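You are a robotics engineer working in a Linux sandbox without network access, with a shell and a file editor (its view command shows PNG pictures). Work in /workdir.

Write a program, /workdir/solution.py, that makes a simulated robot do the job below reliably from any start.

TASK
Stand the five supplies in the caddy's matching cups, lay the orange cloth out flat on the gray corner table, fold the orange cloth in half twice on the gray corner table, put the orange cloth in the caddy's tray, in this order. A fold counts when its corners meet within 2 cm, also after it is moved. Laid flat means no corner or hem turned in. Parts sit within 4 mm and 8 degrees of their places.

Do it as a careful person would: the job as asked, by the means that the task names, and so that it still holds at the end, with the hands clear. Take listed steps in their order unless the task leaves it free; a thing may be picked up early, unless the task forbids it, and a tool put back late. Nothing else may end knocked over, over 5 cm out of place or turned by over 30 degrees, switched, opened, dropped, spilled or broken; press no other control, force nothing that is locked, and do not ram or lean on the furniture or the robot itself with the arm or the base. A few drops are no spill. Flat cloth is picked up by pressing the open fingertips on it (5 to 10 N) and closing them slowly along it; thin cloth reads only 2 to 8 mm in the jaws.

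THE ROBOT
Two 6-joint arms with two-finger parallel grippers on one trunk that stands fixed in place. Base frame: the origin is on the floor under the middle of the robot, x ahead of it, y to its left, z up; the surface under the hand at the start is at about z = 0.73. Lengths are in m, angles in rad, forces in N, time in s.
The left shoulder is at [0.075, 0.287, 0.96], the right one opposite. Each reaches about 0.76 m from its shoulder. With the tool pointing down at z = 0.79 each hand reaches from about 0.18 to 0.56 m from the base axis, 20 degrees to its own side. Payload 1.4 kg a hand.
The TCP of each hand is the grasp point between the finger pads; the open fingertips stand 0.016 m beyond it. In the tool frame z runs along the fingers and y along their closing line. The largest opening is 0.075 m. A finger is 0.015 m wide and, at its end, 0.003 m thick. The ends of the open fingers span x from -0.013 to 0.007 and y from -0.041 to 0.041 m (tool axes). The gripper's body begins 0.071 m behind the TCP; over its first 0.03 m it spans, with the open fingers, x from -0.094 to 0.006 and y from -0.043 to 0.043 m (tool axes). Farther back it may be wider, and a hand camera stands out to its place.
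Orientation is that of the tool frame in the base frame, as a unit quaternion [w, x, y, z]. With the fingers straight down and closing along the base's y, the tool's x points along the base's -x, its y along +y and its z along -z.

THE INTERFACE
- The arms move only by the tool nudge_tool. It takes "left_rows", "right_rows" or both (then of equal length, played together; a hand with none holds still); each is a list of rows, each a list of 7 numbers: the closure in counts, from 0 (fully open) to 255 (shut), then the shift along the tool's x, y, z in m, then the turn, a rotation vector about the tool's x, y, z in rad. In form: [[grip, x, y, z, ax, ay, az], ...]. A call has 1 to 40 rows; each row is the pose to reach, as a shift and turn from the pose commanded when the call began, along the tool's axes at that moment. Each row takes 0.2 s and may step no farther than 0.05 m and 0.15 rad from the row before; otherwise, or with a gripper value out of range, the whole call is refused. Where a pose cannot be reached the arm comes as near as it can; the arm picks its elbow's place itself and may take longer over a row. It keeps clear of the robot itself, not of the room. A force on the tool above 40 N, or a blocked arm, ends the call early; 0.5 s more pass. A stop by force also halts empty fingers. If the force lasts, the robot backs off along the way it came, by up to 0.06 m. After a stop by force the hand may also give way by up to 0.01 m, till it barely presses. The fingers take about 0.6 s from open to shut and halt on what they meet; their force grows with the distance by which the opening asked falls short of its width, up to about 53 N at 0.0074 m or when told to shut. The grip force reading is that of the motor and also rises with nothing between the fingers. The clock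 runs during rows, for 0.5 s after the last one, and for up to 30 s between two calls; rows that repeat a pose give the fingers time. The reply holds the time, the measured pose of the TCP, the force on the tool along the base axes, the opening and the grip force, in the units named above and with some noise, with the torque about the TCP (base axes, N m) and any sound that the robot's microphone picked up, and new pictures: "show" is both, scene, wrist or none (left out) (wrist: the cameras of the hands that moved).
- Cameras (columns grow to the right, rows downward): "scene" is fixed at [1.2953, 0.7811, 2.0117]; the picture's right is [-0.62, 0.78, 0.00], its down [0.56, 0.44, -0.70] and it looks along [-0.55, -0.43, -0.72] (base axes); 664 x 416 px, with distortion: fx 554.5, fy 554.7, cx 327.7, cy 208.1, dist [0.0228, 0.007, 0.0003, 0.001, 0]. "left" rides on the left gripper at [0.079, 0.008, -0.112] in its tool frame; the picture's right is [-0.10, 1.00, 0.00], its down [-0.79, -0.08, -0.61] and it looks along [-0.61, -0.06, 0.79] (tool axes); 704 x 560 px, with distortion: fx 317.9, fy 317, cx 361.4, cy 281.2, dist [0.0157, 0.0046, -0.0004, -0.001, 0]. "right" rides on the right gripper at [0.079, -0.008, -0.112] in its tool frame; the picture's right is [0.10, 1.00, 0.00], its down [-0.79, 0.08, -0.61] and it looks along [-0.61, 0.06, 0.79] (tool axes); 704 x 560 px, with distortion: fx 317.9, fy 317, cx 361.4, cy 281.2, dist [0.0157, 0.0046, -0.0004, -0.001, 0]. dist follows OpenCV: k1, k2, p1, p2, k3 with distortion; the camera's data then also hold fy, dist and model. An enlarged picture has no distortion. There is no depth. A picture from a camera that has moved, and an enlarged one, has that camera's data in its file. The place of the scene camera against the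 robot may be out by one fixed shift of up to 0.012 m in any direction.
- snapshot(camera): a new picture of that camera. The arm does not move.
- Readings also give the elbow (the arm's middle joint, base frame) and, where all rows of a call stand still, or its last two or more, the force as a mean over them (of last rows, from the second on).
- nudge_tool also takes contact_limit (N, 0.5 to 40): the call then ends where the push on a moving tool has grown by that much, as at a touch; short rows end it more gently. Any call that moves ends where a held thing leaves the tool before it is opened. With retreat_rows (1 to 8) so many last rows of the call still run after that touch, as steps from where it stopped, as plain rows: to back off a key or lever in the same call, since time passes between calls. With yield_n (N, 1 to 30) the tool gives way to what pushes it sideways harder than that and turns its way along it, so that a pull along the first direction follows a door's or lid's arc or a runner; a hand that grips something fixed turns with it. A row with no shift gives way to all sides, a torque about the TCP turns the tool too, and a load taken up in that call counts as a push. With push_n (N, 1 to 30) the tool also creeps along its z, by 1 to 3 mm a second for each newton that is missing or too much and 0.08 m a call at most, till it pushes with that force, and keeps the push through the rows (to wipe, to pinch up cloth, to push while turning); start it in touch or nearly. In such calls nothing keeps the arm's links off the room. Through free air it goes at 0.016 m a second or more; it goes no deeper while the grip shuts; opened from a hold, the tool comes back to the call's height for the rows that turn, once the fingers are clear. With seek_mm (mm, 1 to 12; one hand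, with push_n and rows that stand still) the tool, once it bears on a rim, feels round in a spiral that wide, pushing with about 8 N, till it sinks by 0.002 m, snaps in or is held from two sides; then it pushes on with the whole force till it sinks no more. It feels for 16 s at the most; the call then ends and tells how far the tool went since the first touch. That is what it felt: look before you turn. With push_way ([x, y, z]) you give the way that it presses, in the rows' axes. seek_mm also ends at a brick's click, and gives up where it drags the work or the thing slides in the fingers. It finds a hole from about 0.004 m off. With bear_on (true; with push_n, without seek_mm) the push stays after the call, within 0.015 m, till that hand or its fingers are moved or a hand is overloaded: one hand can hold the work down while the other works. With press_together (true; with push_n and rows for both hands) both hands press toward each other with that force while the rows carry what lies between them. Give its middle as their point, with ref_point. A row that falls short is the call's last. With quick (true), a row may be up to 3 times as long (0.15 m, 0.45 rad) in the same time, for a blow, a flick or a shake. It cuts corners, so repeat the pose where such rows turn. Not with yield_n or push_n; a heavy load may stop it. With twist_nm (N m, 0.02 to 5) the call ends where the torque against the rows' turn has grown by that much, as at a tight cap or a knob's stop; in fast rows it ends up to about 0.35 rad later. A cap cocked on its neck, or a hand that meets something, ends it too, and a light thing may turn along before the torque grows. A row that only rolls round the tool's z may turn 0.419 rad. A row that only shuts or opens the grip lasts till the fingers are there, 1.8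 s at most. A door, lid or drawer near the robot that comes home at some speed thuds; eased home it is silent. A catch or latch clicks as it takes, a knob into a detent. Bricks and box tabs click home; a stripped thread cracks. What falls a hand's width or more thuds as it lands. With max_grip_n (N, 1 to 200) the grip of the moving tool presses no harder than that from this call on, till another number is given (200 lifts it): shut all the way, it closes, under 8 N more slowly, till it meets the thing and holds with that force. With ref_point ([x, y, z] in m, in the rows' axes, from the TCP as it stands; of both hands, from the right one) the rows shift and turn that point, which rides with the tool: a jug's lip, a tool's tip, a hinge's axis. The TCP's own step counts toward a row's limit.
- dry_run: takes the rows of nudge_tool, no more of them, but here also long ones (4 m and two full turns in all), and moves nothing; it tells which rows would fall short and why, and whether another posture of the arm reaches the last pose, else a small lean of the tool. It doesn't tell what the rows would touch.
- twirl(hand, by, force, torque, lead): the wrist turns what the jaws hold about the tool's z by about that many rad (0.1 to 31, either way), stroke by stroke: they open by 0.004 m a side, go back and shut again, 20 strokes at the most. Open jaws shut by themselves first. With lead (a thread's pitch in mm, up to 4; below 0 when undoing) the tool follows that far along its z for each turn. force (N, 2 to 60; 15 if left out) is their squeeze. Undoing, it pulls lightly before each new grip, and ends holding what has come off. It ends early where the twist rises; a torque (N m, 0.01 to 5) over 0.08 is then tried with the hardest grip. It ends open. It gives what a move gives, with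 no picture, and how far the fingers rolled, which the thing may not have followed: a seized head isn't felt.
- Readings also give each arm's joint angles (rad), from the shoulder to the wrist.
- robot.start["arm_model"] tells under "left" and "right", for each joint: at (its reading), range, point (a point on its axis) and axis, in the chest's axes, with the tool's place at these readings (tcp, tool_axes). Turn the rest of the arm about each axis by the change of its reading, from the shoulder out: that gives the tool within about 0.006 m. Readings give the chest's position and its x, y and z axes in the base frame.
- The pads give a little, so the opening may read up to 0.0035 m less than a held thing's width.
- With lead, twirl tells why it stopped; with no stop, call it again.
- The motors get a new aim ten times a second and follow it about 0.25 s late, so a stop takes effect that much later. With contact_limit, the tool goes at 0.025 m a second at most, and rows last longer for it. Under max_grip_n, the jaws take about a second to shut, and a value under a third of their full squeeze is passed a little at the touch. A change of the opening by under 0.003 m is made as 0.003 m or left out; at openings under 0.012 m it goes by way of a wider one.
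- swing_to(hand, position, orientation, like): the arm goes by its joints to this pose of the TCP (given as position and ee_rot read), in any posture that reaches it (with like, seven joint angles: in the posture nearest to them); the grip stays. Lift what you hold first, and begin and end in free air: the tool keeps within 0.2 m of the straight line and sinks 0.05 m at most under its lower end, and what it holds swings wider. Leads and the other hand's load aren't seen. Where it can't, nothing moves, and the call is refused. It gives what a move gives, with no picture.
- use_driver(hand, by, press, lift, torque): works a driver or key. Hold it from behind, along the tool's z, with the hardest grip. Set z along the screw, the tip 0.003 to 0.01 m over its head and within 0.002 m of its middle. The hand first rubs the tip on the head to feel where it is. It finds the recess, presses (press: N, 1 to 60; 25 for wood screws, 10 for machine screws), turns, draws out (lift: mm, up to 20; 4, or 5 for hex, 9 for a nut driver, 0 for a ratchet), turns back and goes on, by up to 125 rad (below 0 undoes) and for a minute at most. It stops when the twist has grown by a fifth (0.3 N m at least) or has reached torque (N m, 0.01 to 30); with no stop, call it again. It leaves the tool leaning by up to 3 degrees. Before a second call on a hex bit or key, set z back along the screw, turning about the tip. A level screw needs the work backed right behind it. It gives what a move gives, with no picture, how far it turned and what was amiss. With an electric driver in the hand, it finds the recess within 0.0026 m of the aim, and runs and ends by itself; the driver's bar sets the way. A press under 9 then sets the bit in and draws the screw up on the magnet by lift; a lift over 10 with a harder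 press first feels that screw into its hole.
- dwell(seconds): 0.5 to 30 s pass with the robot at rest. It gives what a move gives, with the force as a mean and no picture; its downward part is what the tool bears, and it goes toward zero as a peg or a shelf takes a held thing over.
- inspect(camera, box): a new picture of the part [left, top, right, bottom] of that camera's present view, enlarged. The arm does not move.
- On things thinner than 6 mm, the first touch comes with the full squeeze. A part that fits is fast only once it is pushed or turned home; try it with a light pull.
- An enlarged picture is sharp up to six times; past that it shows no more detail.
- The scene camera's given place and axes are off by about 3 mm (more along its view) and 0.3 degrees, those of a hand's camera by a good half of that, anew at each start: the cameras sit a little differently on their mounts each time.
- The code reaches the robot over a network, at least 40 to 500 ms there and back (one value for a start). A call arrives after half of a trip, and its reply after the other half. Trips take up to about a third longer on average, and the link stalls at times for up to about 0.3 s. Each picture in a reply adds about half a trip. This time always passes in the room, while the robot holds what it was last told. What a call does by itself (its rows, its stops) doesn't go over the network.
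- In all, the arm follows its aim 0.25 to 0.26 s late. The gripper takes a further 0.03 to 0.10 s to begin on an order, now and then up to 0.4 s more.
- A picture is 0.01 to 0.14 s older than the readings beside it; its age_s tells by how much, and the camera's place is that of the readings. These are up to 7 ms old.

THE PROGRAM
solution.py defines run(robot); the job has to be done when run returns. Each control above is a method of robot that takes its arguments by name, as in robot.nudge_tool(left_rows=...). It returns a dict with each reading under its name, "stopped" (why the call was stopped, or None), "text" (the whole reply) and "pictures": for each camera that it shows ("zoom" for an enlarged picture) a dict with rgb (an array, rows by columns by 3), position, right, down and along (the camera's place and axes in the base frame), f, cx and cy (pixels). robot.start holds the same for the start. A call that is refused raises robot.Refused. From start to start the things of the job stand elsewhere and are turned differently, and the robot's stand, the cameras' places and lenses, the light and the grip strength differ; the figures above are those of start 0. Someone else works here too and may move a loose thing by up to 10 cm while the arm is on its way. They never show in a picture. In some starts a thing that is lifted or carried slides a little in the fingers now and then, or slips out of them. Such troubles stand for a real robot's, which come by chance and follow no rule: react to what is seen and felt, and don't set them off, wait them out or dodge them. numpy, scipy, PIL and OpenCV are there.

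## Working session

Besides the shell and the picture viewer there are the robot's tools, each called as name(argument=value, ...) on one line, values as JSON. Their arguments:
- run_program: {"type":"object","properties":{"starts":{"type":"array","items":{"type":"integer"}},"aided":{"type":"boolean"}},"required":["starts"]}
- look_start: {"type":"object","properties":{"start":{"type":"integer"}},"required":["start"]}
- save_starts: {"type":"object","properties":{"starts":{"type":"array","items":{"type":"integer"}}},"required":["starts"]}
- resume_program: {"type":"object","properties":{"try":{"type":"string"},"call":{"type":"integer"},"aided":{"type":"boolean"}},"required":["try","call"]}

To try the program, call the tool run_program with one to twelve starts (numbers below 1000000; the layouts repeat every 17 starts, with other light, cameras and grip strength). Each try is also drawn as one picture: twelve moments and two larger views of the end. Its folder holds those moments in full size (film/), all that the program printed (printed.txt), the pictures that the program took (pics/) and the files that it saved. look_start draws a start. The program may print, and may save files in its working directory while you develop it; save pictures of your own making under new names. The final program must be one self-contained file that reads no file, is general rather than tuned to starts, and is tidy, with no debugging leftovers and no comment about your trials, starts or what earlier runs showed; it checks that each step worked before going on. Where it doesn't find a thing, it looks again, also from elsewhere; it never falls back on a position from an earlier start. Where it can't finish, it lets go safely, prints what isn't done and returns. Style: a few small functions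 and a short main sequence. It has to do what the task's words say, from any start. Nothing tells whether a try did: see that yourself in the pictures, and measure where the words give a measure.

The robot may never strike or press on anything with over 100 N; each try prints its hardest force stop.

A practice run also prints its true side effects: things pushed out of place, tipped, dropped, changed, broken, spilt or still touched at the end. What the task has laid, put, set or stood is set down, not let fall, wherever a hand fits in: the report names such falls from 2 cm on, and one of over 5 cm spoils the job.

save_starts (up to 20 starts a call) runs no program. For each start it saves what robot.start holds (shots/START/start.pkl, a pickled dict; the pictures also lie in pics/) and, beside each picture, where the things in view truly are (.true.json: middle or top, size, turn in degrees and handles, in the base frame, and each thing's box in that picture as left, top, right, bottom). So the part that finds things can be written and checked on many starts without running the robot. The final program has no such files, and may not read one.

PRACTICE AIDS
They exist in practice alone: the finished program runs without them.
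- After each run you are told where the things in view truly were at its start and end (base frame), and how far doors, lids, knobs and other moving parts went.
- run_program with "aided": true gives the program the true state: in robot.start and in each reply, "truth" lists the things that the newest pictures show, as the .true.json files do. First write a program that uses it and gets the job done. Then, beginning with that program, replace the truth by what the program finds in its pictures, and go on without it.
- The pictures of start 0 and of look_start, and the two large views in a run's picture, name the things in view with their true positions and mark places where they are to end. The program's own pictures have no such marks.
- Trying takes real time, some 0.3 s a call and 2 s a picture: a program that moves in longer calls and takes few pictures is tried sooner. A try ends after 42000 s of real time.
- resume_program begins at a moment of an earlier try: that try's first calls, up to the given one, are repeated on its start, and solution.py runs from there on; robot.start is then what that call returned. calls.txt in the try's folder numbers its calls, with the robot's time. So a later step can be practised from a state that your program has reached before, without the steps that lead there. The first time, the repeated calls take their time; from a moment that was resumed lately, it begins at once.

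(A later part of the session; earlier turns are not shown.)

```bash
cd /workdir; ls; ls runs | tail -20; wc -l src/*.py dev/*.py
```

```text
dev
pics
runs
shots
solution.py
src
start0
013_start3
013_start4
013_start5
013_start6
013_start8
013_start9
014_start0
015_start1
015_start17
015_start22
015_start4
015_start51
015_start67
015_start71
015_start8
016_start1
016_start4
016_start51
016_start67
016_start8
   572 src/a_base.py
   162 src/b_find.py
   103 src/c_plan.py
   205 src/d_supplies.py
    45 src/e_see.py
    41 src/f_cloth.py
    53 dev/core.py
    59 dev/dbg.py
    29 dev/exp1.py
    28 dev/exp2.py
    44 dev/exp3.py
    58 dev/exp4.py
    64 dev/exp5.py
    18 dev/exp6.py
    49 dev/exp7.py
    82 dev/exp8.py
    16 dev/exp9.py
    21 dev/g1.py
    75 dev/lib0.py
     7 dev/lint.py
    16 dev/load.py
    16 dev/m1.py
    58 dev/m10.py
     9 dev/m11.py
    17 dev/m12.py
    84 dev/m2.py
    38 dev/m3.py
    36 dev/m4.py
    15 dev/m5.py
     7 dev/m6.py
    11 dev/m7.py
    15 dev/m8.py
    55 dev/m9.py
     9 dev/mock.py
    22 dev/ortho.py
  1128 dev/prog.py
    15 dev/sheet.py
    24 dev/sup.py
    15 dev/t1.py
    15 dev/t2.py
    10 dev/u1.py
    13 dev/u2.py
    23 dev/u3.py
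    20 dev/u4.py
    17 dev/u5.py
    11 dev/u6.py
     6 dev/u7.py
    17 dev/u8.py
    11 dev/u9.py
    20 dev/v1.py
    15 dev/v2.py
    30 dev/v3.py
    15 dev/v4.py
     7 dev/v5.py
  3551 total
```

```bash
cd /workdir; for s in 1 4 8 51 67; do echo "=== $s"; cat runs/016_start$s/log.txt | cut -c1-260 | head -90; done
```

```text
=== 1
82 survey [('blue',1),('yellow',1),('red',1),('white',1),('purple',1)]
109 take ('blue',[1,0,8],0.0199)
121 regard blue held[3,1,8] 9 corr[2,0,0] off[0,2,62] m[0.8,0.4] err[2,0,0] tilt 1/0
126 regard blue held[3,1,7] 9 corr[1,1,0] off[-5,2,26] m[0.8,0.3] err[1,0,1] tilt 1/0
134 aim (4,[[3.3,0.1,25.5],[-0.0,-0.5,24.0]])
139 lower [[0,-2,17],[-1,0,5],[0,0,1]]
141 regard blue held[0,2,10] 7 corr[0,1,0] off[4,1,0] m[0.7,0.0] err[3,1,0] tilt 1/0
141 put ('blue','cup',True)
165 take ('yellow',[3,0,18],0.0411)
177 regard yellow held[5,2,18] 23 corr[0,0,0] off[-9,7,63] m[1.0,0.6] err[2,-1,1] tilt 16/14
192 regard yellow held[5,2,19] 23 corr[0,0,0] off[-2,-1,58] m[1.1,0.5] err[1,0,1] tilt 1/1
198 regard yellow held[5,2,19] 23 corr[0,0,0] off[2,0,38] m[1.0,0.5] err[0,0,1] tilt 1/2
208 aim (6,[[2.3,1.6,21.0],[-1.1,-0.2,20.3]])
214 lower [[1,0,18],[-1,-1,4],[-1,-1,1],[-1,-1,1]]
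216 regard yellow held[5,2,20] 21 corr[0,0,0] off[2,-1,1] m[0.4,0.0] err[2,0,1] tilt 2/1
216 put ('yellow','cup',True)
239 take ('red',[0,0,26],0.0149)
252 regard red held[-1,1,23] -1 corr[0,1,0] off[-2,1,60] m[0.8,0.6] err[0,0,2] tilt 0/1
258 regard red held[-1,1,22] -1 corr[0,0,0] off[4,3,43] m[0.8,0.6] err[0,-1,2] tilt 1/1
264 aim (3,[[-3.3,-0.3,23.8],[-0.3,-0.1,22.9]])
269 lower [[4,1,20],[3,1,19]]
271 regard red held[-1,1,23] -1 corr[0,1,0] off[13,-1,21] m[1.1,-0.0] err[0,0,1] tilt 1/1
278 regard red held[-1,1,23] -1 corr[0,1,0] off[4,-3,43] m[0.8,0.6] err[0,0,2] tilt 1/1
290 aim (8,[[1.4,1.0,23.5],[-2.9,0.5,21.8]])
294 lower [[-4,0,19],[-3,0,18]]
296 regard red held[-11,1,17] -24 corr[0,0,0] off[1,20,27] m[1.0,-0.0] err[-3,9,6] tilt 21/1
314 regard red held[-3,2,13] -18 corr[0,0,0] off[9,-12,84] m[1.0,0.2] err[-3,3,9] tilt 7/23
319 regard red held[-7,2,11] -23 corr[0,1,2] off[10,5,71] m[1.0,-0.1] err[-4,12,8] tilt 4/33
=== 4
74 survey [('blue',1),('yellow',1),('red',1),('white',0),('purple',0)]
94 take ('blue',[-1,0,9],0.0198)
106 regard blue held[0,0,7] -1 corr[0,0,0] off[-1,-3,60] m[1.0,0.3] err[-1,0,2] tilt 1/0
111 regard blue held[0,0,8] -1 corr[0,0,0] off[2,0,37] m[1.0,0.3] err[0,1,1] tilt 1/0
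116 aim (3,[[-1.9,-0.8,23.9],[-0.6,0.1,23.2]])
121 lower [[0,0,11],[0,1,1],[1,1,1]]
123 regard blue held[-10,0,-1] -29 corr[0,-1,-1] off[1,-25,13] m[0.8,-0.0] err[0,-10,9] tilt 29/2
138 regard blue held[6,-1,7] -10 corr[0,0,0] off[0,34,75] m[0.8,0.4] err[-2,4,5] tilt 20/29
153 regard blue held[-1,-1,8] -1 corr[1,0,0] off[-151,2,62] m[0.9,0.4] err[0,0,1] tilt 9/9
161 lower [[4,2,8],[4,2,1]]
161 put ('blue','cup',False)
176 take ('blue',[0,0,9],0.0202)
188 regard blue held[-1,0,9] -0 corr[0,1,0] off[-6,2,49] m[1.0,0.3] err[-1,0,1] tilt 1/1
193 regard blue held[-1,0,9] -0 corr[0,1,0] off[6,2,51] m[1.0,0.3] err[0,0,1] tilt 2/1
203 aim (8,[[0.8,0.9,27.1],[-1.2,0.2,23.4]])
207 lower [[-1,0,15],[-5,-1,-1]]
209 regard blue held[-15,-1,2] -32 corr[0,0,1] off[-1,-32,13] m[0.9,-0.0] err[0,-14,8] tilt 31/2
224 regard blue held[-6,0,43] -38 corr[0,1,0] off[2,25,36] m[0.8,0.3] err[0,12,-31] tilt 7/30
230 regard blue held[-7,0,44] -39 corr[0,1,2] off[1,-3,34] m[0.8,0.3] err[-1,16,-29] tilt 2/36
238 aim (6,[[1.1,-1.2,21.9],[-0.4,-0.3,21.5]])
241 lower [[1,0,14],[-3,0,-2]]
243 regard blue held[-27,0,13] -34 corr[1,1,2] off[2,-29,13] m[0.7,-0.1] err[0,-18,-17] tilt 4/38
249 regard blue held[-1,0,9] -1 corr[0,0,0] off[3,41,74] m[0.9,0.4] err[-1,-1,2] tilt 35/35
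265 regard blue held[-2,-1,9] -0 corr[0,0,0] off[-151,2,64] m[0.9,0.3] err[0,0,0] tilt 1/1
272 lower [[-3,-2,0]]
272 put ('blue','cup',False)
287 take ('blue',[0,0,8],0.02)
299 regard blue held[-1,0,9] 0 corr[0,1,0] off[-2,-3,52] m[1.0,0.4] err[-1,0,1] tilt 0/1
304 regard blue held[-1,0,9] 0 corr[0,0,-1] off[-2,-4,31] m[1.0,0.3] err[-1,-1,0] tilt 1/1
309 aim (3,[[4.1,1.9,31.1],[0.1,0.8,24.1]])
314 lower [[0,1,15],[-1,1,3],[0,1,0]]
316 regard blue held[-15,0,2] -32 corr[0,0,-1] off[1,-32,13] m[0.9,-0.0] err[0,-14,7] tilt 33/1
=== 8
87 survey [('blue',0),('yellow',1),('red',1),('white',1),('purple',1)]
113 take ('yellow',[3,0,18],0.041)
127 regard yellow held[2,0,18] 8 corr[0,1,0] off[7,1,63] m[1.2,0.8] err[0,1,1] tilt 2/2
133 regard yellow held[2,0,19] 7 corr[0,0,1] off[-1,0,36] m[0.8,0.9] err[0,1,2] tilt 1/1
138 aim (2,[[-1.0,-0.3,27.7],[-0.8,-0.3,24.7]])
143 lower [[-1,0,12],[-2,0,2],[-1,0,2]]
146 regard yellow held[1,0,20] 6 corr[0,0,0] off[2,-1,1] m[0.3,0.1] err[0,0,0] tilt 1/2
146 put ('yellow','cup',True)
168 take ('red',[0,0,26],0.0149)
180 regard red held[0,-1,22] -2 corr[1,0,0] off[2,1,64] m[1.1,0.5] err[0,2,2] tilt 2/1
186 regard red held[0,-1,23] -1 corr[1,1,0] off[-1,4,35] m[1.1,0.5] err[0,1,1] tilt 0/1
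192 aim (3,[[-2.6,-0.1,23.6],[-0.3,-0.7,22.7]])
196 lower [[2,-1,19],[2,0,18]]
199 regard red held[-10,0,17] -23 corr[1,1,0] off[24,-15,28] m[1.3,0.2] err[5,-8,6] tilt 21/3
218 regard red held[0,0,23] -2 corr[0,0,1] off[5,24,71] m[1.2,0.6] err[0,0,2] tilt 22/22
236 regard red held[-1,-1,23] -2 corr[0,0,0] off[-146,34,63] m[1.2,0.6] err[0,0,1] tilt 1/2
245 lower [[0,0,1],[0,0,1]]
245 put ('red','cup',False)
265 take ('red',[1,0,23],0.0149)
277 regard red held[0,0,20] -0 corr[0,1,0] off[-2,2,65] m[1.1,0.5] err[0,2,2] tilt 1/0
283 regard red held[0,0,20] -0 corr[0,1,0] off[1,-2,37] m[1.1,0.5] err[0,2,2] tilt 1/0
289 aim (3,[[-3.8,-0.9,22.7],[0.7,-0.7,22.6]])
293 lower [[3,0,20],[4,-1,19]]
296 regard red held[-1,-1,21] -0 corr[0,1,-1] off[15,7,20] m[0.9,0.2] err[0,1,1] tilt 2/3
303 regard red held[0,-1,21] -0 corr[1,1,0] off[5,5,47] m[1.1,0.6] err[0,2,2] tilt 1/2
316 aim (8,[[1.8,0.0,21.2],[2.0,-0.2,21.2]])
321 lower [[2,0,19],[2,0,19]]
323 regard red held[-11,0,16] -24 corr[0,0,-1] off[24,-16,27] m[1.3,0.2] err[6,-8,6] tilt 21/4
=== 51
54 start sides [304,269,373,301] area 0.094 true [301,303,303,300] 1.0 0.732 NR [390,258] err [[3,9],[3,4],[73,-41],[8,7]]
54 False
64 near sides [306,269,394,301] area 0.094 true [301,303,303,300] 1.0 0.732 NR [390,258] err [[3,9],[5,6],[93,-47],[8,7]]
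64 False
80 right sides [302,275,391,301] area 0.093 true [301,303,303,300] 1.0 0.732 NR [390,258] err [[3,9],[1,4],[91,-43],[8,7]]
=== 67
62 start sides [305,305,310,302] area 0.093 true [303,302,304,302] 1.0 0.733 NR [422,228] err [[0,5],[2,3],[11,8],[4,6]]
62 False
74 near sides [301,309,310,305] area 0.093 true [303,302,304,302] 1.0 0.733 NR [426,226] err [[4,3],[2,1],[11,10],[4,6]]
74 False
88 right sides [303,309,310,306] area 0.093 true [303,302,304,302] 1.0 0.733 NR [424,224] err [[2,1],[2,-1],[11,8],[4,6]]
```

```bash
cd /workdir; cat src/a_base.py
```

```text
"""Stands five supplies in a caddy's cups, lays a cloth flat, folds it twice and puts it in the caddy's tray.

Everything is found with the hand cameras. The caddy doubles as the calibration target of both arms.
A pose is a pair (position, axes as the columns of a matrix) in the base frame.
"""
import copy
import itertools

import cv2
import numpy as np
from scipy.linalg import block_diag
from scipy.ndimage import gaussian_filter1d, map_coordinates
from scipy.optimize import least_squares
from scipy.spatial import ConvexHull
from scipy.spatial.transform import Rotation

TABLE = .73
TRANSIT = TABLE + .2
UP = np.array([0., 0., 1.])
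FULL_OPENING = .075
FINGERTIP = .016
CAMERA = np.array([.079, 0, -.112])
HUES = dict(red=(2, 14, .3), yellow=(52, 12, .4), green=(125, 38, .15),  # hue, spread, least saturation
            teal=(186, 17, .2), blue=(218, 16, .3), purple=(266, 24, .25))


class Failed(Exception):
    """A step did not work."""


# ---------------------------------------------------------------- geometry

def turn(vector):
    return Rotation.from_rotvec(vector).as_matrix()


def turn_of(matrix):
    return Rotation.from_matrix(matrix).as_rotvec()


def norm(v):
    return np.linalg.norm(v, axis=-1)


def unit(v):
    return v / (norm(v)[..., None] + 1e-12)


def way(heading):
    return np.array([np.cos(heading), np.sin(heading), 0.])


def heading_of(v):
    return np.arctan2(v[1], v[0])


def level(point, z):
    return np.array([point[0], point[1], z])


def hand_axes(heading, tilt=0.):
    """Tool axes with the fingers down, leaning toward `heading` by `tilt`, and the camera behind them."""
    return turn(heading * UP) @ np.diag([-1., 1., -1.]) @ turn([0, -tilt, 0])


def frame_of(axis, side):
    """Axes with z along `axis` and y as near to `side` as can be."""
    x = unit(np.cross(side, axis))
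    return np.transpose([x, np.cross(unit(axis), x), unit(axis)])


def raised(pose, by):
    return pose[0] + by * UP, pose[1]


def twisted(pose, twist):
    return pose[0] + twist[:3], turn(twist[3:]) @ pose[1]


def between(a, b, share):
    return a[0] + share * (b[0] - a[0]), a[1] @ turn(share * turn_of(a[1].T @ b[1]))


def apart(a, b):
    """How far two poses differ, a turn of 1 rad counting as 6 cm."""
    return norm(a[0] - b[0]) + .06 * norm(turn_of(a[1].T @ b[1]))


def lever(point, pivot):
    """Maps a small shift and turn about `pivot` to the twist that it gives at `point`."""
    return np.block([[np.eye(3), np.cross(point - pivot, np.eye(3))], [np.zeros((3, 3)), np.eye(3)]])


def cross_entropy(score, mean, cov, floor, rounds, count=600):
    """Maximises score(samples, round) by refitting a Gaussian to its best samples."""
    rng = np.random.default_rng(0)
    for step in range(rounds):
        samples = rng.multivariate_normal(mean, cov, count)
        best = samples[np.argsort(-score(samples, step))[:count // 25]]
        mean, cov = best.mean(0), 1.5 * np.cov(best.T) + np.diag(np.square(floor))
    return mean


# ---------------------------------------------------------------- the robot

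def box(x, y, z):
    return np.array(list(itertools.product(x, y, z)))


def hand_parts(opening):
    """The corners of the hand's convex parts in the tool frame: fingertips, finger roots, plate, motors and camera."""
    knuckle = box((-.035, .007), (0, .008), [-.012])
    tip = np.r_[box((-.013, .005), (0, .003), [FINGERTIP]), knuckle]
    root = np.r_[knuckle, box((-.098, .007), (0, .025), (-.05, -.06))]
    return [(part + [0, opening / 2, 0]) * [1, side, 1] for part in (tip, root) for side in (1, -1)] + [
        box((-.098, .007), (-.045, .045), (-.061, -.1)), box((-.11, .02), (-.065, .065), (-.13, -.22)),
        np.r_[CAMERA + box((-.012, .012), (-.02, .02), (-.012, .012)), box([0], (-.02, .02), (-.085, -.125))]]


class Arm:
    """One arm: its kinematics, its latest readings and how far these are from the truth."""
    JOINTS = [0, 1, 3, 4, 5, 6]
    MASSES = np.array([1.4, 1., .45, .4, .7])
    SAG = np.array([0, .4, .4, 8, 13, 0]) * 1e-3
    STIFFNESS = np.array([80, 80, 80, 20, 10, 10])
    BACKLASH = np.array([1.7, .4, 0, .3, .5, .8]) * 1e-3

    def __init__(self, side, start, errors):
        model, chest = start['arm_model'][side], np.array(start['chest position'])
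        self.side, self.errors = side, errors
        self.zero, self.limits, points, axes = (np.array(model[k])[self.JOINTS] for k in ('at', 'range', 'point', 'axis'))
        self.points, self.axes = points + chest, unit(axes)
        self.tool = model['tcp'] + chest, Rotation.from_matrix(np.transpose(model['tool_axes'])).as_matrix()
        self.limits[2, 0] = .38  # keeps the elbow from straightening
        self.shoulder, self.opening = self.points[0], FULL_OPENING
        self.q, self.last_way = self.zero, np.zeros(6)
        self.read(start)

    def read(self, reply):
        q = np.array(reply[self.side + '_joint angles'])[self.JOINTS]
        self.last_way = np.where(abs(q - self.q) > .002, np.sign(q - self.q), self.last_way)
        self.q, self.width, self.push = q, reply[self.side + '_width'], reply[self.side + '_wrist_force'][2]
        w, *xyz = reply[self.side + '_ee_rot']
        self.reading = np.array(reply[self.side + '_position']), Rotation.from_quat([*xyz, w]).as_matrix()

    def chain(self, q):
        """The tool's pose, and a point on and the direction of each joint's axis."""
        axes, shift, points, lines = np.eye(3), np.zeros(3), [], []
        for line, point, angle in zip(self.axes, self.points, q - self.zero):
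            points.append(axes @ point + shift)
            lines.append(axes @ line)
            axes = axes @ cv2.Rodrigues(line * angle)[0]
            shift = points[-1] - axes @ point
        return (axes @ self.tool[0] + shift, axes @ self.tool[1]), np.array(points), np.array(lines)

    def solve(self, pose, q=None, margin=.07):
        """Joint angles that reach the pose (near q, if that is given), or None."""
        if q is None:
            swing = heading_of(pose[0] - self.shoulder) - heading_of(self.tool[0] - self.shoulder)
            q = np.r_[self.zero[0] + swing * self.axes[0, 2], .6, 1.4, 1., self.zero[4], 0]
        for _ in range(25):
            (p, axes), points, lines = self.chain(q)
            miss = np.r_[pose[0] - p, cv2.Rodrigues(pose[1] @ axes.T)[0].ravel()]
            if abs(miss).max() < 5e-4:
                return q
            jacobian = np.c_[np.cross(lines, p - points), lines]
            step = np.linalg.solve(jacobian @ jacobian.T + 2e-4 * np.eye(6), jacobian @ miss)
            q = np.clip(q + step * min(1, .6 / abs(step).max()), self.limits[:, 0] + margin, self.limits[:, 1] - margin)
        return None

    def can_follow(self, poses, q=None):
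        """Whether straight moves through the poses stay in reach."""
        q = self.solve(poses[0], q, 0)
        for a, b in zip(poses, poses[1:]):
            count = 1 + int(norm(b[0] - a[0]) / .08 + norm(turn_of(a[1].T @ b[1])) / .5)
            for k in range(count):
                q = q if q is None else self.solve(between(a, b, (k + 1) / count), q)
        return q is not None

    def leaned(self, pose):
        """The pose with the fingers swung outward just enough to be in reach."""
        axis = np.cross(way(heading_of(pose[0] - self.shoulder)), UP)
        options = ((pose[0], turn(angle * axis) @ pose[1]) for angle in np.arange(0, 1, .1))
        return next((option for option in options if self.solve(option, margin=.13) is not None), pose)

    def route(self, pose, height):
        """Poses that lead straight up to `height`, across as the joints would go, and straight down to the pose."""
        ends = [[self.leaned((level(p, max(p[2], z)), axes)) for z in (min(p[2] + .04, height), height)] for p, axes in (self.pose, pose)]
        a, b = (self.solve(end[1], margin=0) for end in ends)
        across = [] if a is None or b is None else [self.chain(a + share * (b - a))[0] for share in (.25, .5, .75)]
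        stops = ends[0] + [self.leaned((level(p, max(p[2], height)), axes)) for p, axes in across] + ends[1][::-1] + [pose]
        return [b for a, b in zip([self.pose] + stops, stops) if apart(a, b) > .001] or [pose]

    def reading_after(self, turns):
        """What the reading will be once the joints have turned by so much."""
        (p, axes), (q, turned) = self.chain(self.q)[0], self.chain(self.q + turns)[0]
        return self.reading[0] + q - p, turned @ axes.T @ self.reading[1]

    def straining(self, force):
        """The reading to aim for so that the soft joints push on what the fingertips touch with this force."""
        (p, axes), points, lines = self.chain(self.q)
        return self.reading_after(np.cross(lines, p + FINGERTIP * axes[:, 2] - points) @ force / self.STIFFNESS)

    def steering(self, point, shift):
        """The reading that shifts a point riding with the hand, without the elbow, which moves in jerks."""
        _, points, lines = self.chain(self.q)
        return self.reading_after(shift @ np.linalg.pinv(np.cross(lines, point - points) * np.c_[[1, 1, 0, 1, 0, 0]]))

    def shapes(self):
        p, axes = self.pose
        return [p + part @ axes.T for part in hand_parts(self.width)]

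    def error_model(self, q):
        """The twist from read to true pose is known + gain @ errors (joint offsets, then the arm's seat)."""
        (p, axes), points, lines = self.chain(q)
        jacobian = np.c_[np.cross(lines, p - points), lines].T
        centres = np.array([points[1:3].mean(0), points[2:4].mean(0), points[4], points[5], p + axes @ [-.03, 0, -.09]])
        load = [(np.cross(centres[max(j - 1, 0):] - points[j], -9.81 * UP) @ lines[j]) @ self.MASSES[max(j - 1, 0):]
                for j in range(6)]
        return jacobian @ (self.SAG * load - self.BACKLASH * self.last_way), np.c_[jacobian, lever(p, self.shoulder)]

    def error_at(self, q):
        known, gain = self.error_model(q)
        return known + gain @ self.errors

    @property
    def pose(self):
        return twisted(self.reading, self.error_at(self.q))

    def readings_for(self, poses):
        """What the readings will be when the tool truly is at these poses."""
        q, result = self.q, []
        for pose in poses:
            solved = self.solve(twisted(pose, -self.error_at(q)), q, 0)
            q = q if solved is None else solved
            result.append(twisted(pose, -self.error_at(q)))
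        return result

    def row(self, reading):
        p, axes = self.reading
        closure = 255 * np.clip(1 - self.opening / FULL_OPENING, 0, 1)
        return [float(x) for x in (closure, *(axes.T @ (reading[0] - p)), *turn_of(axes.T @ reading[1]))]


class Rig:
    """Both arms and one Kalman filter for the caddy's place (x, y, yaw) and the arms' errors."""
    ARM_SPREAD = [.012, .012, .012, .04, .04, .045, .015, .01, .006, .012, .018, .012]

    def __init__(self, robot):
        self.robot, self.supplies, self.soft = robot, new_supplies(), np.zeros((0, 3))
        self.state = np.zeros(27)
        self.cov = np.diag(np.r_[.02, .02, .1, self.ARM_SPREAD, self.ARM_SPREAD]) ** 2
        self.slots = dict(left=slice(3, 15), right=slice(15, 27))
        self.left, self.right = self.arms = [Arm(side, robot.start, self.state[slot]) for side, slot in self.slots.items()]
        for arm in self.arms:  # the tool's position, unlike its axes, is read to some millimetres
            self.update(self.gain(arm, arm.error_model(arm.q)[1])[:3], np.zeros(3), np.eye(3) * .006 ** 2)

    def gain(self, arm, part):
        whole = np.zeros((6, 27))
        whole[:, self.slots[arm.side]] = part
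        return whole

    def update(self, gain, surprise, noise):
        blend = self.cov @ gain.T @ np.linalg.inv(gain @ self.cov @ gain.T + noise)
        self.state += blend @ surprise
        self.cov -= blend @ gain @ self.cov
        return gain @ blend @ surprise

    @property
    def caddy(self):
        return level(self.state, TABLE), turn(self.state[2] * UP)

    def call(self, control, **arguments):
        reply = getattr(self.robot, control)(**arguments)
        for arm in self.arms:
            arm.read(reply)
        return reply

    def play(self, rows, **options):
        return self.call('nudge_tool', **{arm.side + '_rows': r for arm, r in rows.items()}, **options)

    def move(self, paths, step=.035, **options):
        """Takes each arm through its list of poses, all in step. Returns why that was cut short, or None."""
        marks = {arm: [arm.reading] + arm.readings_for(poses) for arm, poses in paths.items()}
        tracks = {arm: [] for arm in paths}
        for legs in zip(*(zip(m, m[1:]) for m in marks.values())):
            count = 1 + int(max(max(norm(b[0] - a[0]) / step, norm(turn_of(a[1].T @ b[1])) / .12) for a, b in legs))
            for arm, (a, b) in zip(paths, legs):
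                tracks[arm] += [between(a, b, (k + 1) / count) for k in range(count)]
        for first in range(0, len(tracks[arm]), 36):
            rows = {arm: [arm.row(r) for r in track[first:first + 36]] for arm, track in tracks.items()}
            stopped = self.play(rows, **options)['stopped']
            if stopped or any(norm(arm.reading[0] - track[:first + 36][-1][0]) > .03 for arm, track in tracks.items()):
                return stopped or 'fell short'

    def allows(self, paths):
        """Whether the robot would follow the paths without coming too near to itself."""
        rows = {arm.side + '_rows': [arm.row(r) for r in arm.readings_for(poses)] for arm, poses in paths.items()}
        try:
            return 'fall short' not in self.robot.dry_run(**rows)['text']
        except self.robot.Refused:
            return False

    def settle(self, targets, within=.002, tries=4):
        """Repeats small moves till the soft arms have truly arrived."""
        for _ in range(tries):
            off = {arm: [pose] for arm, pose in targets.items() if apart(arm.pose, pose) > within}
            if off:
                self.move(off, step=.02)

    def press(self, arms, force):
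        """Bears down with so many newtons more; with None, takes off whatever push the arms now have."""
        aims = {arm: arm.straining(UP * (max(arm.push, 0) if force is None else -force)) for arm in arms}
        return self.play({arm: [arm.row(between(arm.reading, aims[arm], k / 4)) for k in (1, 2, 3, 4)] for arm in arms})

    def set_fingers(self, arms, opening, rows=1, **options):
        plan = {arm: [] for arm in arms}
        for arm in arms:
            for arm.opening in np.linspace(arm.opening, opening, rows + 1)[1:]:
                plan[arm].append(arm.row(arm.reading))
        return self.play(plan, **options)

    def look(self, arm):
        return View(arm, self.play({arm: [arm.row(arm.reading)]}, show='wrist')['pictures'][arm.side])


class View:
    """A hand camera's picture, undistorted, with the hand's pose and a mask of what the hand leaves free."""

    def __init__(self, arm, picture):
        self.arm, self.reading, self.error = arm, arm.reading, arm.error_model(arm.q)
        self.correction = np.zeros(6)
        p, axes = arm.reading
        self.mount = (picture['position'] - p) @ axes, axes.T @ np.transpose([picture[k] for k in ('right', 'down', 'along')])
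        self.lens = np.array([[picture['f'], 0, picture['cx'] - .5],
                              [0, picture.get('fy', picture['f']), picture['cy'] - .5], [0, 0, 1]])
        self.rgb, self.whole = (cv2.undistort(image, self.lens, np.array(picture.get('dist', [0.] * 5)))
                               for image in (picture['rgb'], np.ones(picture['rgb'].shape[:2], np.uint8)))
        self.hand = [self.pixels(part) for part in hand_parts(arm.width)[:5]]
        self.free, self.maps = self.without([]).free, {}

    def without(self, shapes, hand=True):
        """The same view with these convex sets of points masked out, and its own hand too unless told otherwise."""
        view, free = copy.copy(self), self.whole.copy()
        ahead = self.pose[1] @ self.mount[1][:, 2]
        for pixels in hand * self.hand + [self.project(points) for points in shapes if ((points - self.eye) @ ahead).min() > .02]:
            cv2.fillConvexPoly(free, cv2.convexHull(pixels.round().astype(np.int32)), 0)
        view.free, view.maps = cv2.erode(free, np.ones((5, 5), np.uint8), borderValue=0), {}
        return view

    @property
    def pose(self):
        return twisted(self.reading, self.error[0] + self.error[1] @ self.arm.errors + self.correction)

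    @property
    def eye(self):
        p, axes = self.pose
        return p + axes @ self.mount[0]

    def pixels(self, local):
        seen = (local - self.mount[0]) @ self.mount[1] @ self.lens.T
        return seen[..., :2] / np.maximum(seen[..., 2:], .01)

    def project(self, points):
        p, axes = self.pose
        return self.pixels((points - p) @ axes)

    def ground(self, pixels, z=TABLE):
        """Where the pixels' rays meet the level plane at height z."""
        rays = np.c_[pixels, np.ones(len(pixels))] @ (self.pose[1] @ self.mount[1] @ np.linalg.inv(self.lens)).T
        return self.eye + rays * (z - self.eye[2]) / np.minimum(rays[:, 2:], -.05)

    def colour(self, name):
        """How surely each pixel has the named colour, from 0 to 1."""
        if name not in self.maps:
            smooth = cv2.GaussianBlur(self.rgb, (0, 0), .7).astype(np.float32) / 255
            h, s, v = cv2.split(cv2.cvtColor(smooth, cv2.COLOR_RGB2HSV))
            if name == 'white':
                pale = v * (1 - 1.5 * s)
                share = np.clip(2.5 * pale / np.median(pale[(s < .25) & (v > .25)]) - 2.6, 0, 1)
            elif name == 'orange':  # its saturation, with the table taken as neutral gray
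                h, s, v = cv2.split(cv2.cvtColor(smooth / np.median(smooth[(s < .25) & (v > .25)], 0), cv2.COLOR_RGB2HSV))
                share = s * (abs(h - 27) < 13) * (v > .65)
            else:
                hue, spread, saturation = HUES[name]
                share = np.exp(-(((h - hue + 180) % 360 - 180) / spread) ** 4)
                share *= np.clip((s - saturation) / .2, 0, 1) * np.clip(v / .08 - .5, 0, 1)
            self.maps[name] = share
        return self.maps[name] * self.free

    def layers(self, name, blur):
        """Red, green, blue and the share of the named colour or of a white label on it, blurred."""
        if (name, blur) not in self.maps:
            share = self.colour(name)
            share = np.maximum(share, .8 * self.colour('white') * cv2.dilate(share, np.ones((41, 41), np.uint8)))
            self.maps[name, blur] = cv2.GaussianBlur(np.float32(np.dstack([self.rgb, share])), (0, 0), .8 * blur)
        return self.maps[name, blur]


def sample(image, pixels):
    return map_coordinates(image, np.moveaxis(pixels[..., ::-1], -1, 0), order=1)


def plane(z, cell, low=(.1, -.9), high=(.9, .75)):
    """A grid of points on a level plane; its rows run along x."""
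    x, y = np.meshgrid(np.arange(low[0], high[0], cell), np.arange(low[1], high[1], cell), indexing='ij')
    return np.stack([x, y, np.full_like(x, z)], -1)


def look_at(point, heading, tilt, distance, lead=.28):
    """The pose from which the point is seen `lead` rad ahead of the fingers' direction."""
    axes = hand_axes(heading, tilt)
    return point - axes @ (CAMERA + distance * np.array([-np.sin(lead), 0, np.cos(lead)])), axes


# ---------------------------------------------------------------- the caddy

CUPS = dict(blue=(.0915, .0125), red=(.057, .010), yellow=(.012, .023), purple=(-.0375, .0145), white=(-.084, .020))
CUP_ROW, RIM, FLOOR = .102, .024, .004
PLATE, TRAY_END = (.107, .135), .065
CONTRAST = dict(green=(-.5, 1, -.5), blue=(0, -.7, 1), red=(1, -1, 0), yellow=(1, 0, -.3),
                purple=(.5, -.7, .7), white=(.5, 0, .5))


def caddy_outline(eye):
    """Points, tangents and colours of the caddy's silhouette and cup rims seen from `eye`, all in its own frame."""
    (x, y), found = PLATE, []
    corners = np.array([(-x, -y, 0), (x, -y, 0), (x, TRAY_END, 0), (x, y, 0), (-x, y, 0), (-x, TRAY_END, 0), (-x, -y, 0)])
    for a, b, height in zip(corners, corners[1:], (RIM, RIM, FLOOR, FLOOR, FLOOR, RIM)):
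        along = unit(b - a)
        facing = (eye - a) @ np.cross(along, UP) > 0
        for point in a + np.arange(.015, norm(b - a) - .01, .008)[:, None] * along:
            if not (facing and point[1] == -y and abs(point[0]) < .07):  # the label breaks this edge
                found.append((point + UP * (.0015 if facing else height - .0005), along, 'green'))
    for name, (x, radius) in CUPS.items():
        for out in map(way, np.arange(20) * np.pi / 10):
            found.append(([x, CUP_ROW, RIM - .0005] + out * (radius + .0011), np.cross(UP, out), name))
    return map(np.array, zip(*found))


def search_caddy(view):
    """The caddy's rough x, y and yaw by matching its plan against the view, and how well that matches."""
    cell = .005
    grid = plane(TABLE + .015, cell)
    pixels = view.project(grid)
    layers = [2 * view.colour('green') - view.free, sum(view.colour(name) for name in CUPS if name != 'white')]
    seen = np.float32([sample(layer, pixels) for layer in layers])
    patch, results = plane(0, cell, (-.2, -.2), (.2025, .2025)), []
    for yaw in np.arange(-np.pi, np.pi, .07):
        x, y, _ = np.moveaxis(patch @ turn(yaw * UP), -1, 0)
        outside = np.maximum(abs(x) - PLATE[0], abs(y) - PLATE[1])
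        cups = np.any([np.hypot(x - at, y - CUP_ROW) < radius + .008 for at, radius in CUPS.values()], 0)
        plan = np.float32([(outside < 0) * ~cups * 1. - (outside > 0) * (outside < .025), 3. * cups])
        match = sum(cv2.filter2D(a, -1, b, borderType=cv2.BORDER_CONSTANT) for a, b in zip(seen, plan))
        results.append((match.max() / (outside < 0).sum(), *grid.reshape(-1, 3)[match.argmax(), :2], yaw))
    return max(results)


def fit_caddy(view, caddy, cov):
    """The twist of the hand that lays the caddy's outline on the picture, and its covariance; or None."""
    origin, axes = caddy
    p, hand = view.pose
    points, tangents, names = caddy_outline((view.eye - origin) @ axes)
    points, tangents, edge = points @ axes.T + origin, tangents @ axes.T, names == 'green'

    def seen(places, twists):
        return view.pixels((places - p - twists[..., None, :3]) @ turn(twists[..., 3:]) @ hand)

    across = .006 * np.cross(tangents[edge], UP)

    def overlap(twists, step):
        blur = lambda image: cv2.GaussianBlur(image, (0, 0), max(6 - step, 1.5))
        green = blur(view.colour('green') - .5 * view.free)
        total = (sample(green, seen(points[edge] - across, twists)) - sample(green, seen(points[edge] + across, twists))).sum(1)
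        for name in CUPS:
            total += sample(blur(view.colour(name)), seen(points[names == name], twists)).sum(1) * (.6 if name == 'white' else 2)
        return total - .5 * (twists @ np.linalg.inv(cov) * twists).sum(1)

    twist = cross_entropy(overlap, np.zeros(6), cov, [.0007] * 3 + [.002] * 3, 8)
    weights, prior = np.array([CONTRAST[name] for name in names]), np.linalg.cholesky(np.linalg.inv(4 * cov)).T
    for reach in 6, 4, 3, 2.5:
        at = seen(points, twist)
        along = unit(seen(points + 1e-4 * tangents, twist) - at)
        targets, normals, ok = trace(view, at, along, reach, weights, ~edge)

        def misses(x):
            return ((seen(points, x) - targets) * normals).sum(1)[ok]

        fit = least_squares(lambda x: np.r_[misses(x), .5 * prior @ x], twist, loss='cauchy', f_scale=max(.4, reach / 8), x_scale=.01)
        twist = fit.x
    good = abs(misses(twist)) < 1.2
    visible = sample(view.free, at) > .9
    if good.sum() < max(30, .45 * visible.sum()) or (~edge[ok] & good).sum() < .15 * (visible & ~edge).sum():
        return None
    return twist, .6 ** 2 * np.linalg.inv(fit.jac.T @ fit.jac)


def trace(view, at, along, reach, weights=None, ridge=None):
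    """Looks across each point of an outline for any edge nearby, or for a falling edge or a ridge of weighted colours."""
    normals = along[:, ::-1] * [-1, 1]
    offsets = np.arange(-reach - 4, reach + 4.01, .125)
    line = at[:, None] + normals[:, None] * offsets[:, None]
    image = view.rgb.astype(np.float32)
    values = sum(cv2.remap(image, np.float32(line + k * along[:, None]), None, cv2.INTER_CUBIC) for k in (-1, 0, 1)) / 3
    slope, bend = 8 * gaussian_filter1d(values, 7, 1, 1), 64 * gaussian_filter1d(values, 10, 1, 2)
    strength = norm(slope) if weights is None else -(np.where(ridge[:, None, None], bend, slope) * weights[:, None]).sum(2)
    strength = strength[:, 32:-32]
    best = strength.argmax(1)
    ok = (strength.max(1) > 3) & (best > 0) & (best < strength.shape[1] - 1) & (sample(view.free, line).min(1) > 0)
    return at + normals * offsets[32 + best, None], normals, ok


def sight_caddy(rig, views, in_front=()):
    """Refines the filter and the views' own poses by the caddy in them, searching the first anew if that has moved."""
    noise = np.diag([.001] * 3 + [.0025] * 3) ** 2
    place, cov = rig.state[:3], rig.cov.copy()
    in_front = [*in_front, *(s.surface(s.in_cup(rig.caddy)) for s in rig.supplies if s.done)]
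    for anew in (False, True) if place.any() else (True,):
        if anew:
            match, *place = search_caddy(views[0])
            if match < .3:
                return False
            cov[:3], cov[:, :3] = 0, 0
            cov[:3, :3] = np.diag([.012, .012, .07]) ** 2
        origin, sightings = level(place, TABLE), []
        for view in views:
            gain = rig.gain(view.arm, view.error[1])
            gain[:, :3] = -lever(view.pose[0], origin)[:, [0, 1, 5]]
            expected = gain @ cov @ gain.T + noise
            clear = view.without(in_front + [shape for other in rig.arms if other is not view.arm for shape in other.shapes()])
            fit = fit_caddy(clear, (origin, turn(place[2] * UP)), expected + 4 * noise)
            if fit and (anew or fit[0] @ np.linalg.solve(expected + fit[1], fit[0]) < 40):
                sightings.append((view, gain, fit[0], noise + fit[1]))
        if sightings:
            seen, gains, twists, noises = zip(*sightings)
            rig.state[:3], rig.cov = place, cov
            explained = rig.update(np.concatenate(gains), np.concatenate(twists), block_diag(*noises))
            for view, correction in zip(seen, twists - explained.reshape(-1, 6)):
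                view.correction = correction
            return True
    return False


def visit(rig, arm, poses):
    """Takes the arm to the first of the poses that it can reach; tells whether there was one."""
    for pose in poses:
        path = arm.solve(pose) is not None and {arm: arm.route(pose, TRANSIT)}
        if path and rig.allows(path):
            rig.move(path, step=.045)
            return True
    return False


def park(rig, *arms):
    """Raises the hands and takes them to their own sides."""
    homes = {arm: (np.array([.28, 1.4 * arm.shoulder[1], 1.02]), hand_axes(0)) for arm in arms}
    rig.move({arm: [arm.leaned((level(arm.pose[0], max(arm.pose[0][2], .96)), arm.pose[1])), homes[arm]] for arm in arms}, step=.045)


def calibrate(rig, arm):
    """Views the caddy from several sides, till its place and this arm's errors are known."""
    sightings = 0
    for swing, tilt, shift in (0, .2, 0), (.9, .15, .15), (-.9, .15, -.15), (0, .6, .3), (.5, .45, -.3), (-.5, .45, 0), (0, 0, 0):
        point = rig.caddy[0] if rig.state[:3].any() else np.array([.42, -.18 + shift, TABLE])
        heading = heading_of(point - arm.shoulder)
        if visit(rig, arm, (look_at(point, heading + swing * less, tilt + more, .37)
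                            for less in (1, .6) for more in (0, .2, -.2, -.4, .4))):
            sightings += sight_caddy(rig, [rig.look(arm)])
        if sightings == 4:
            return
    if sightings < 2:
        raise Failed('the caddy was not found')
```

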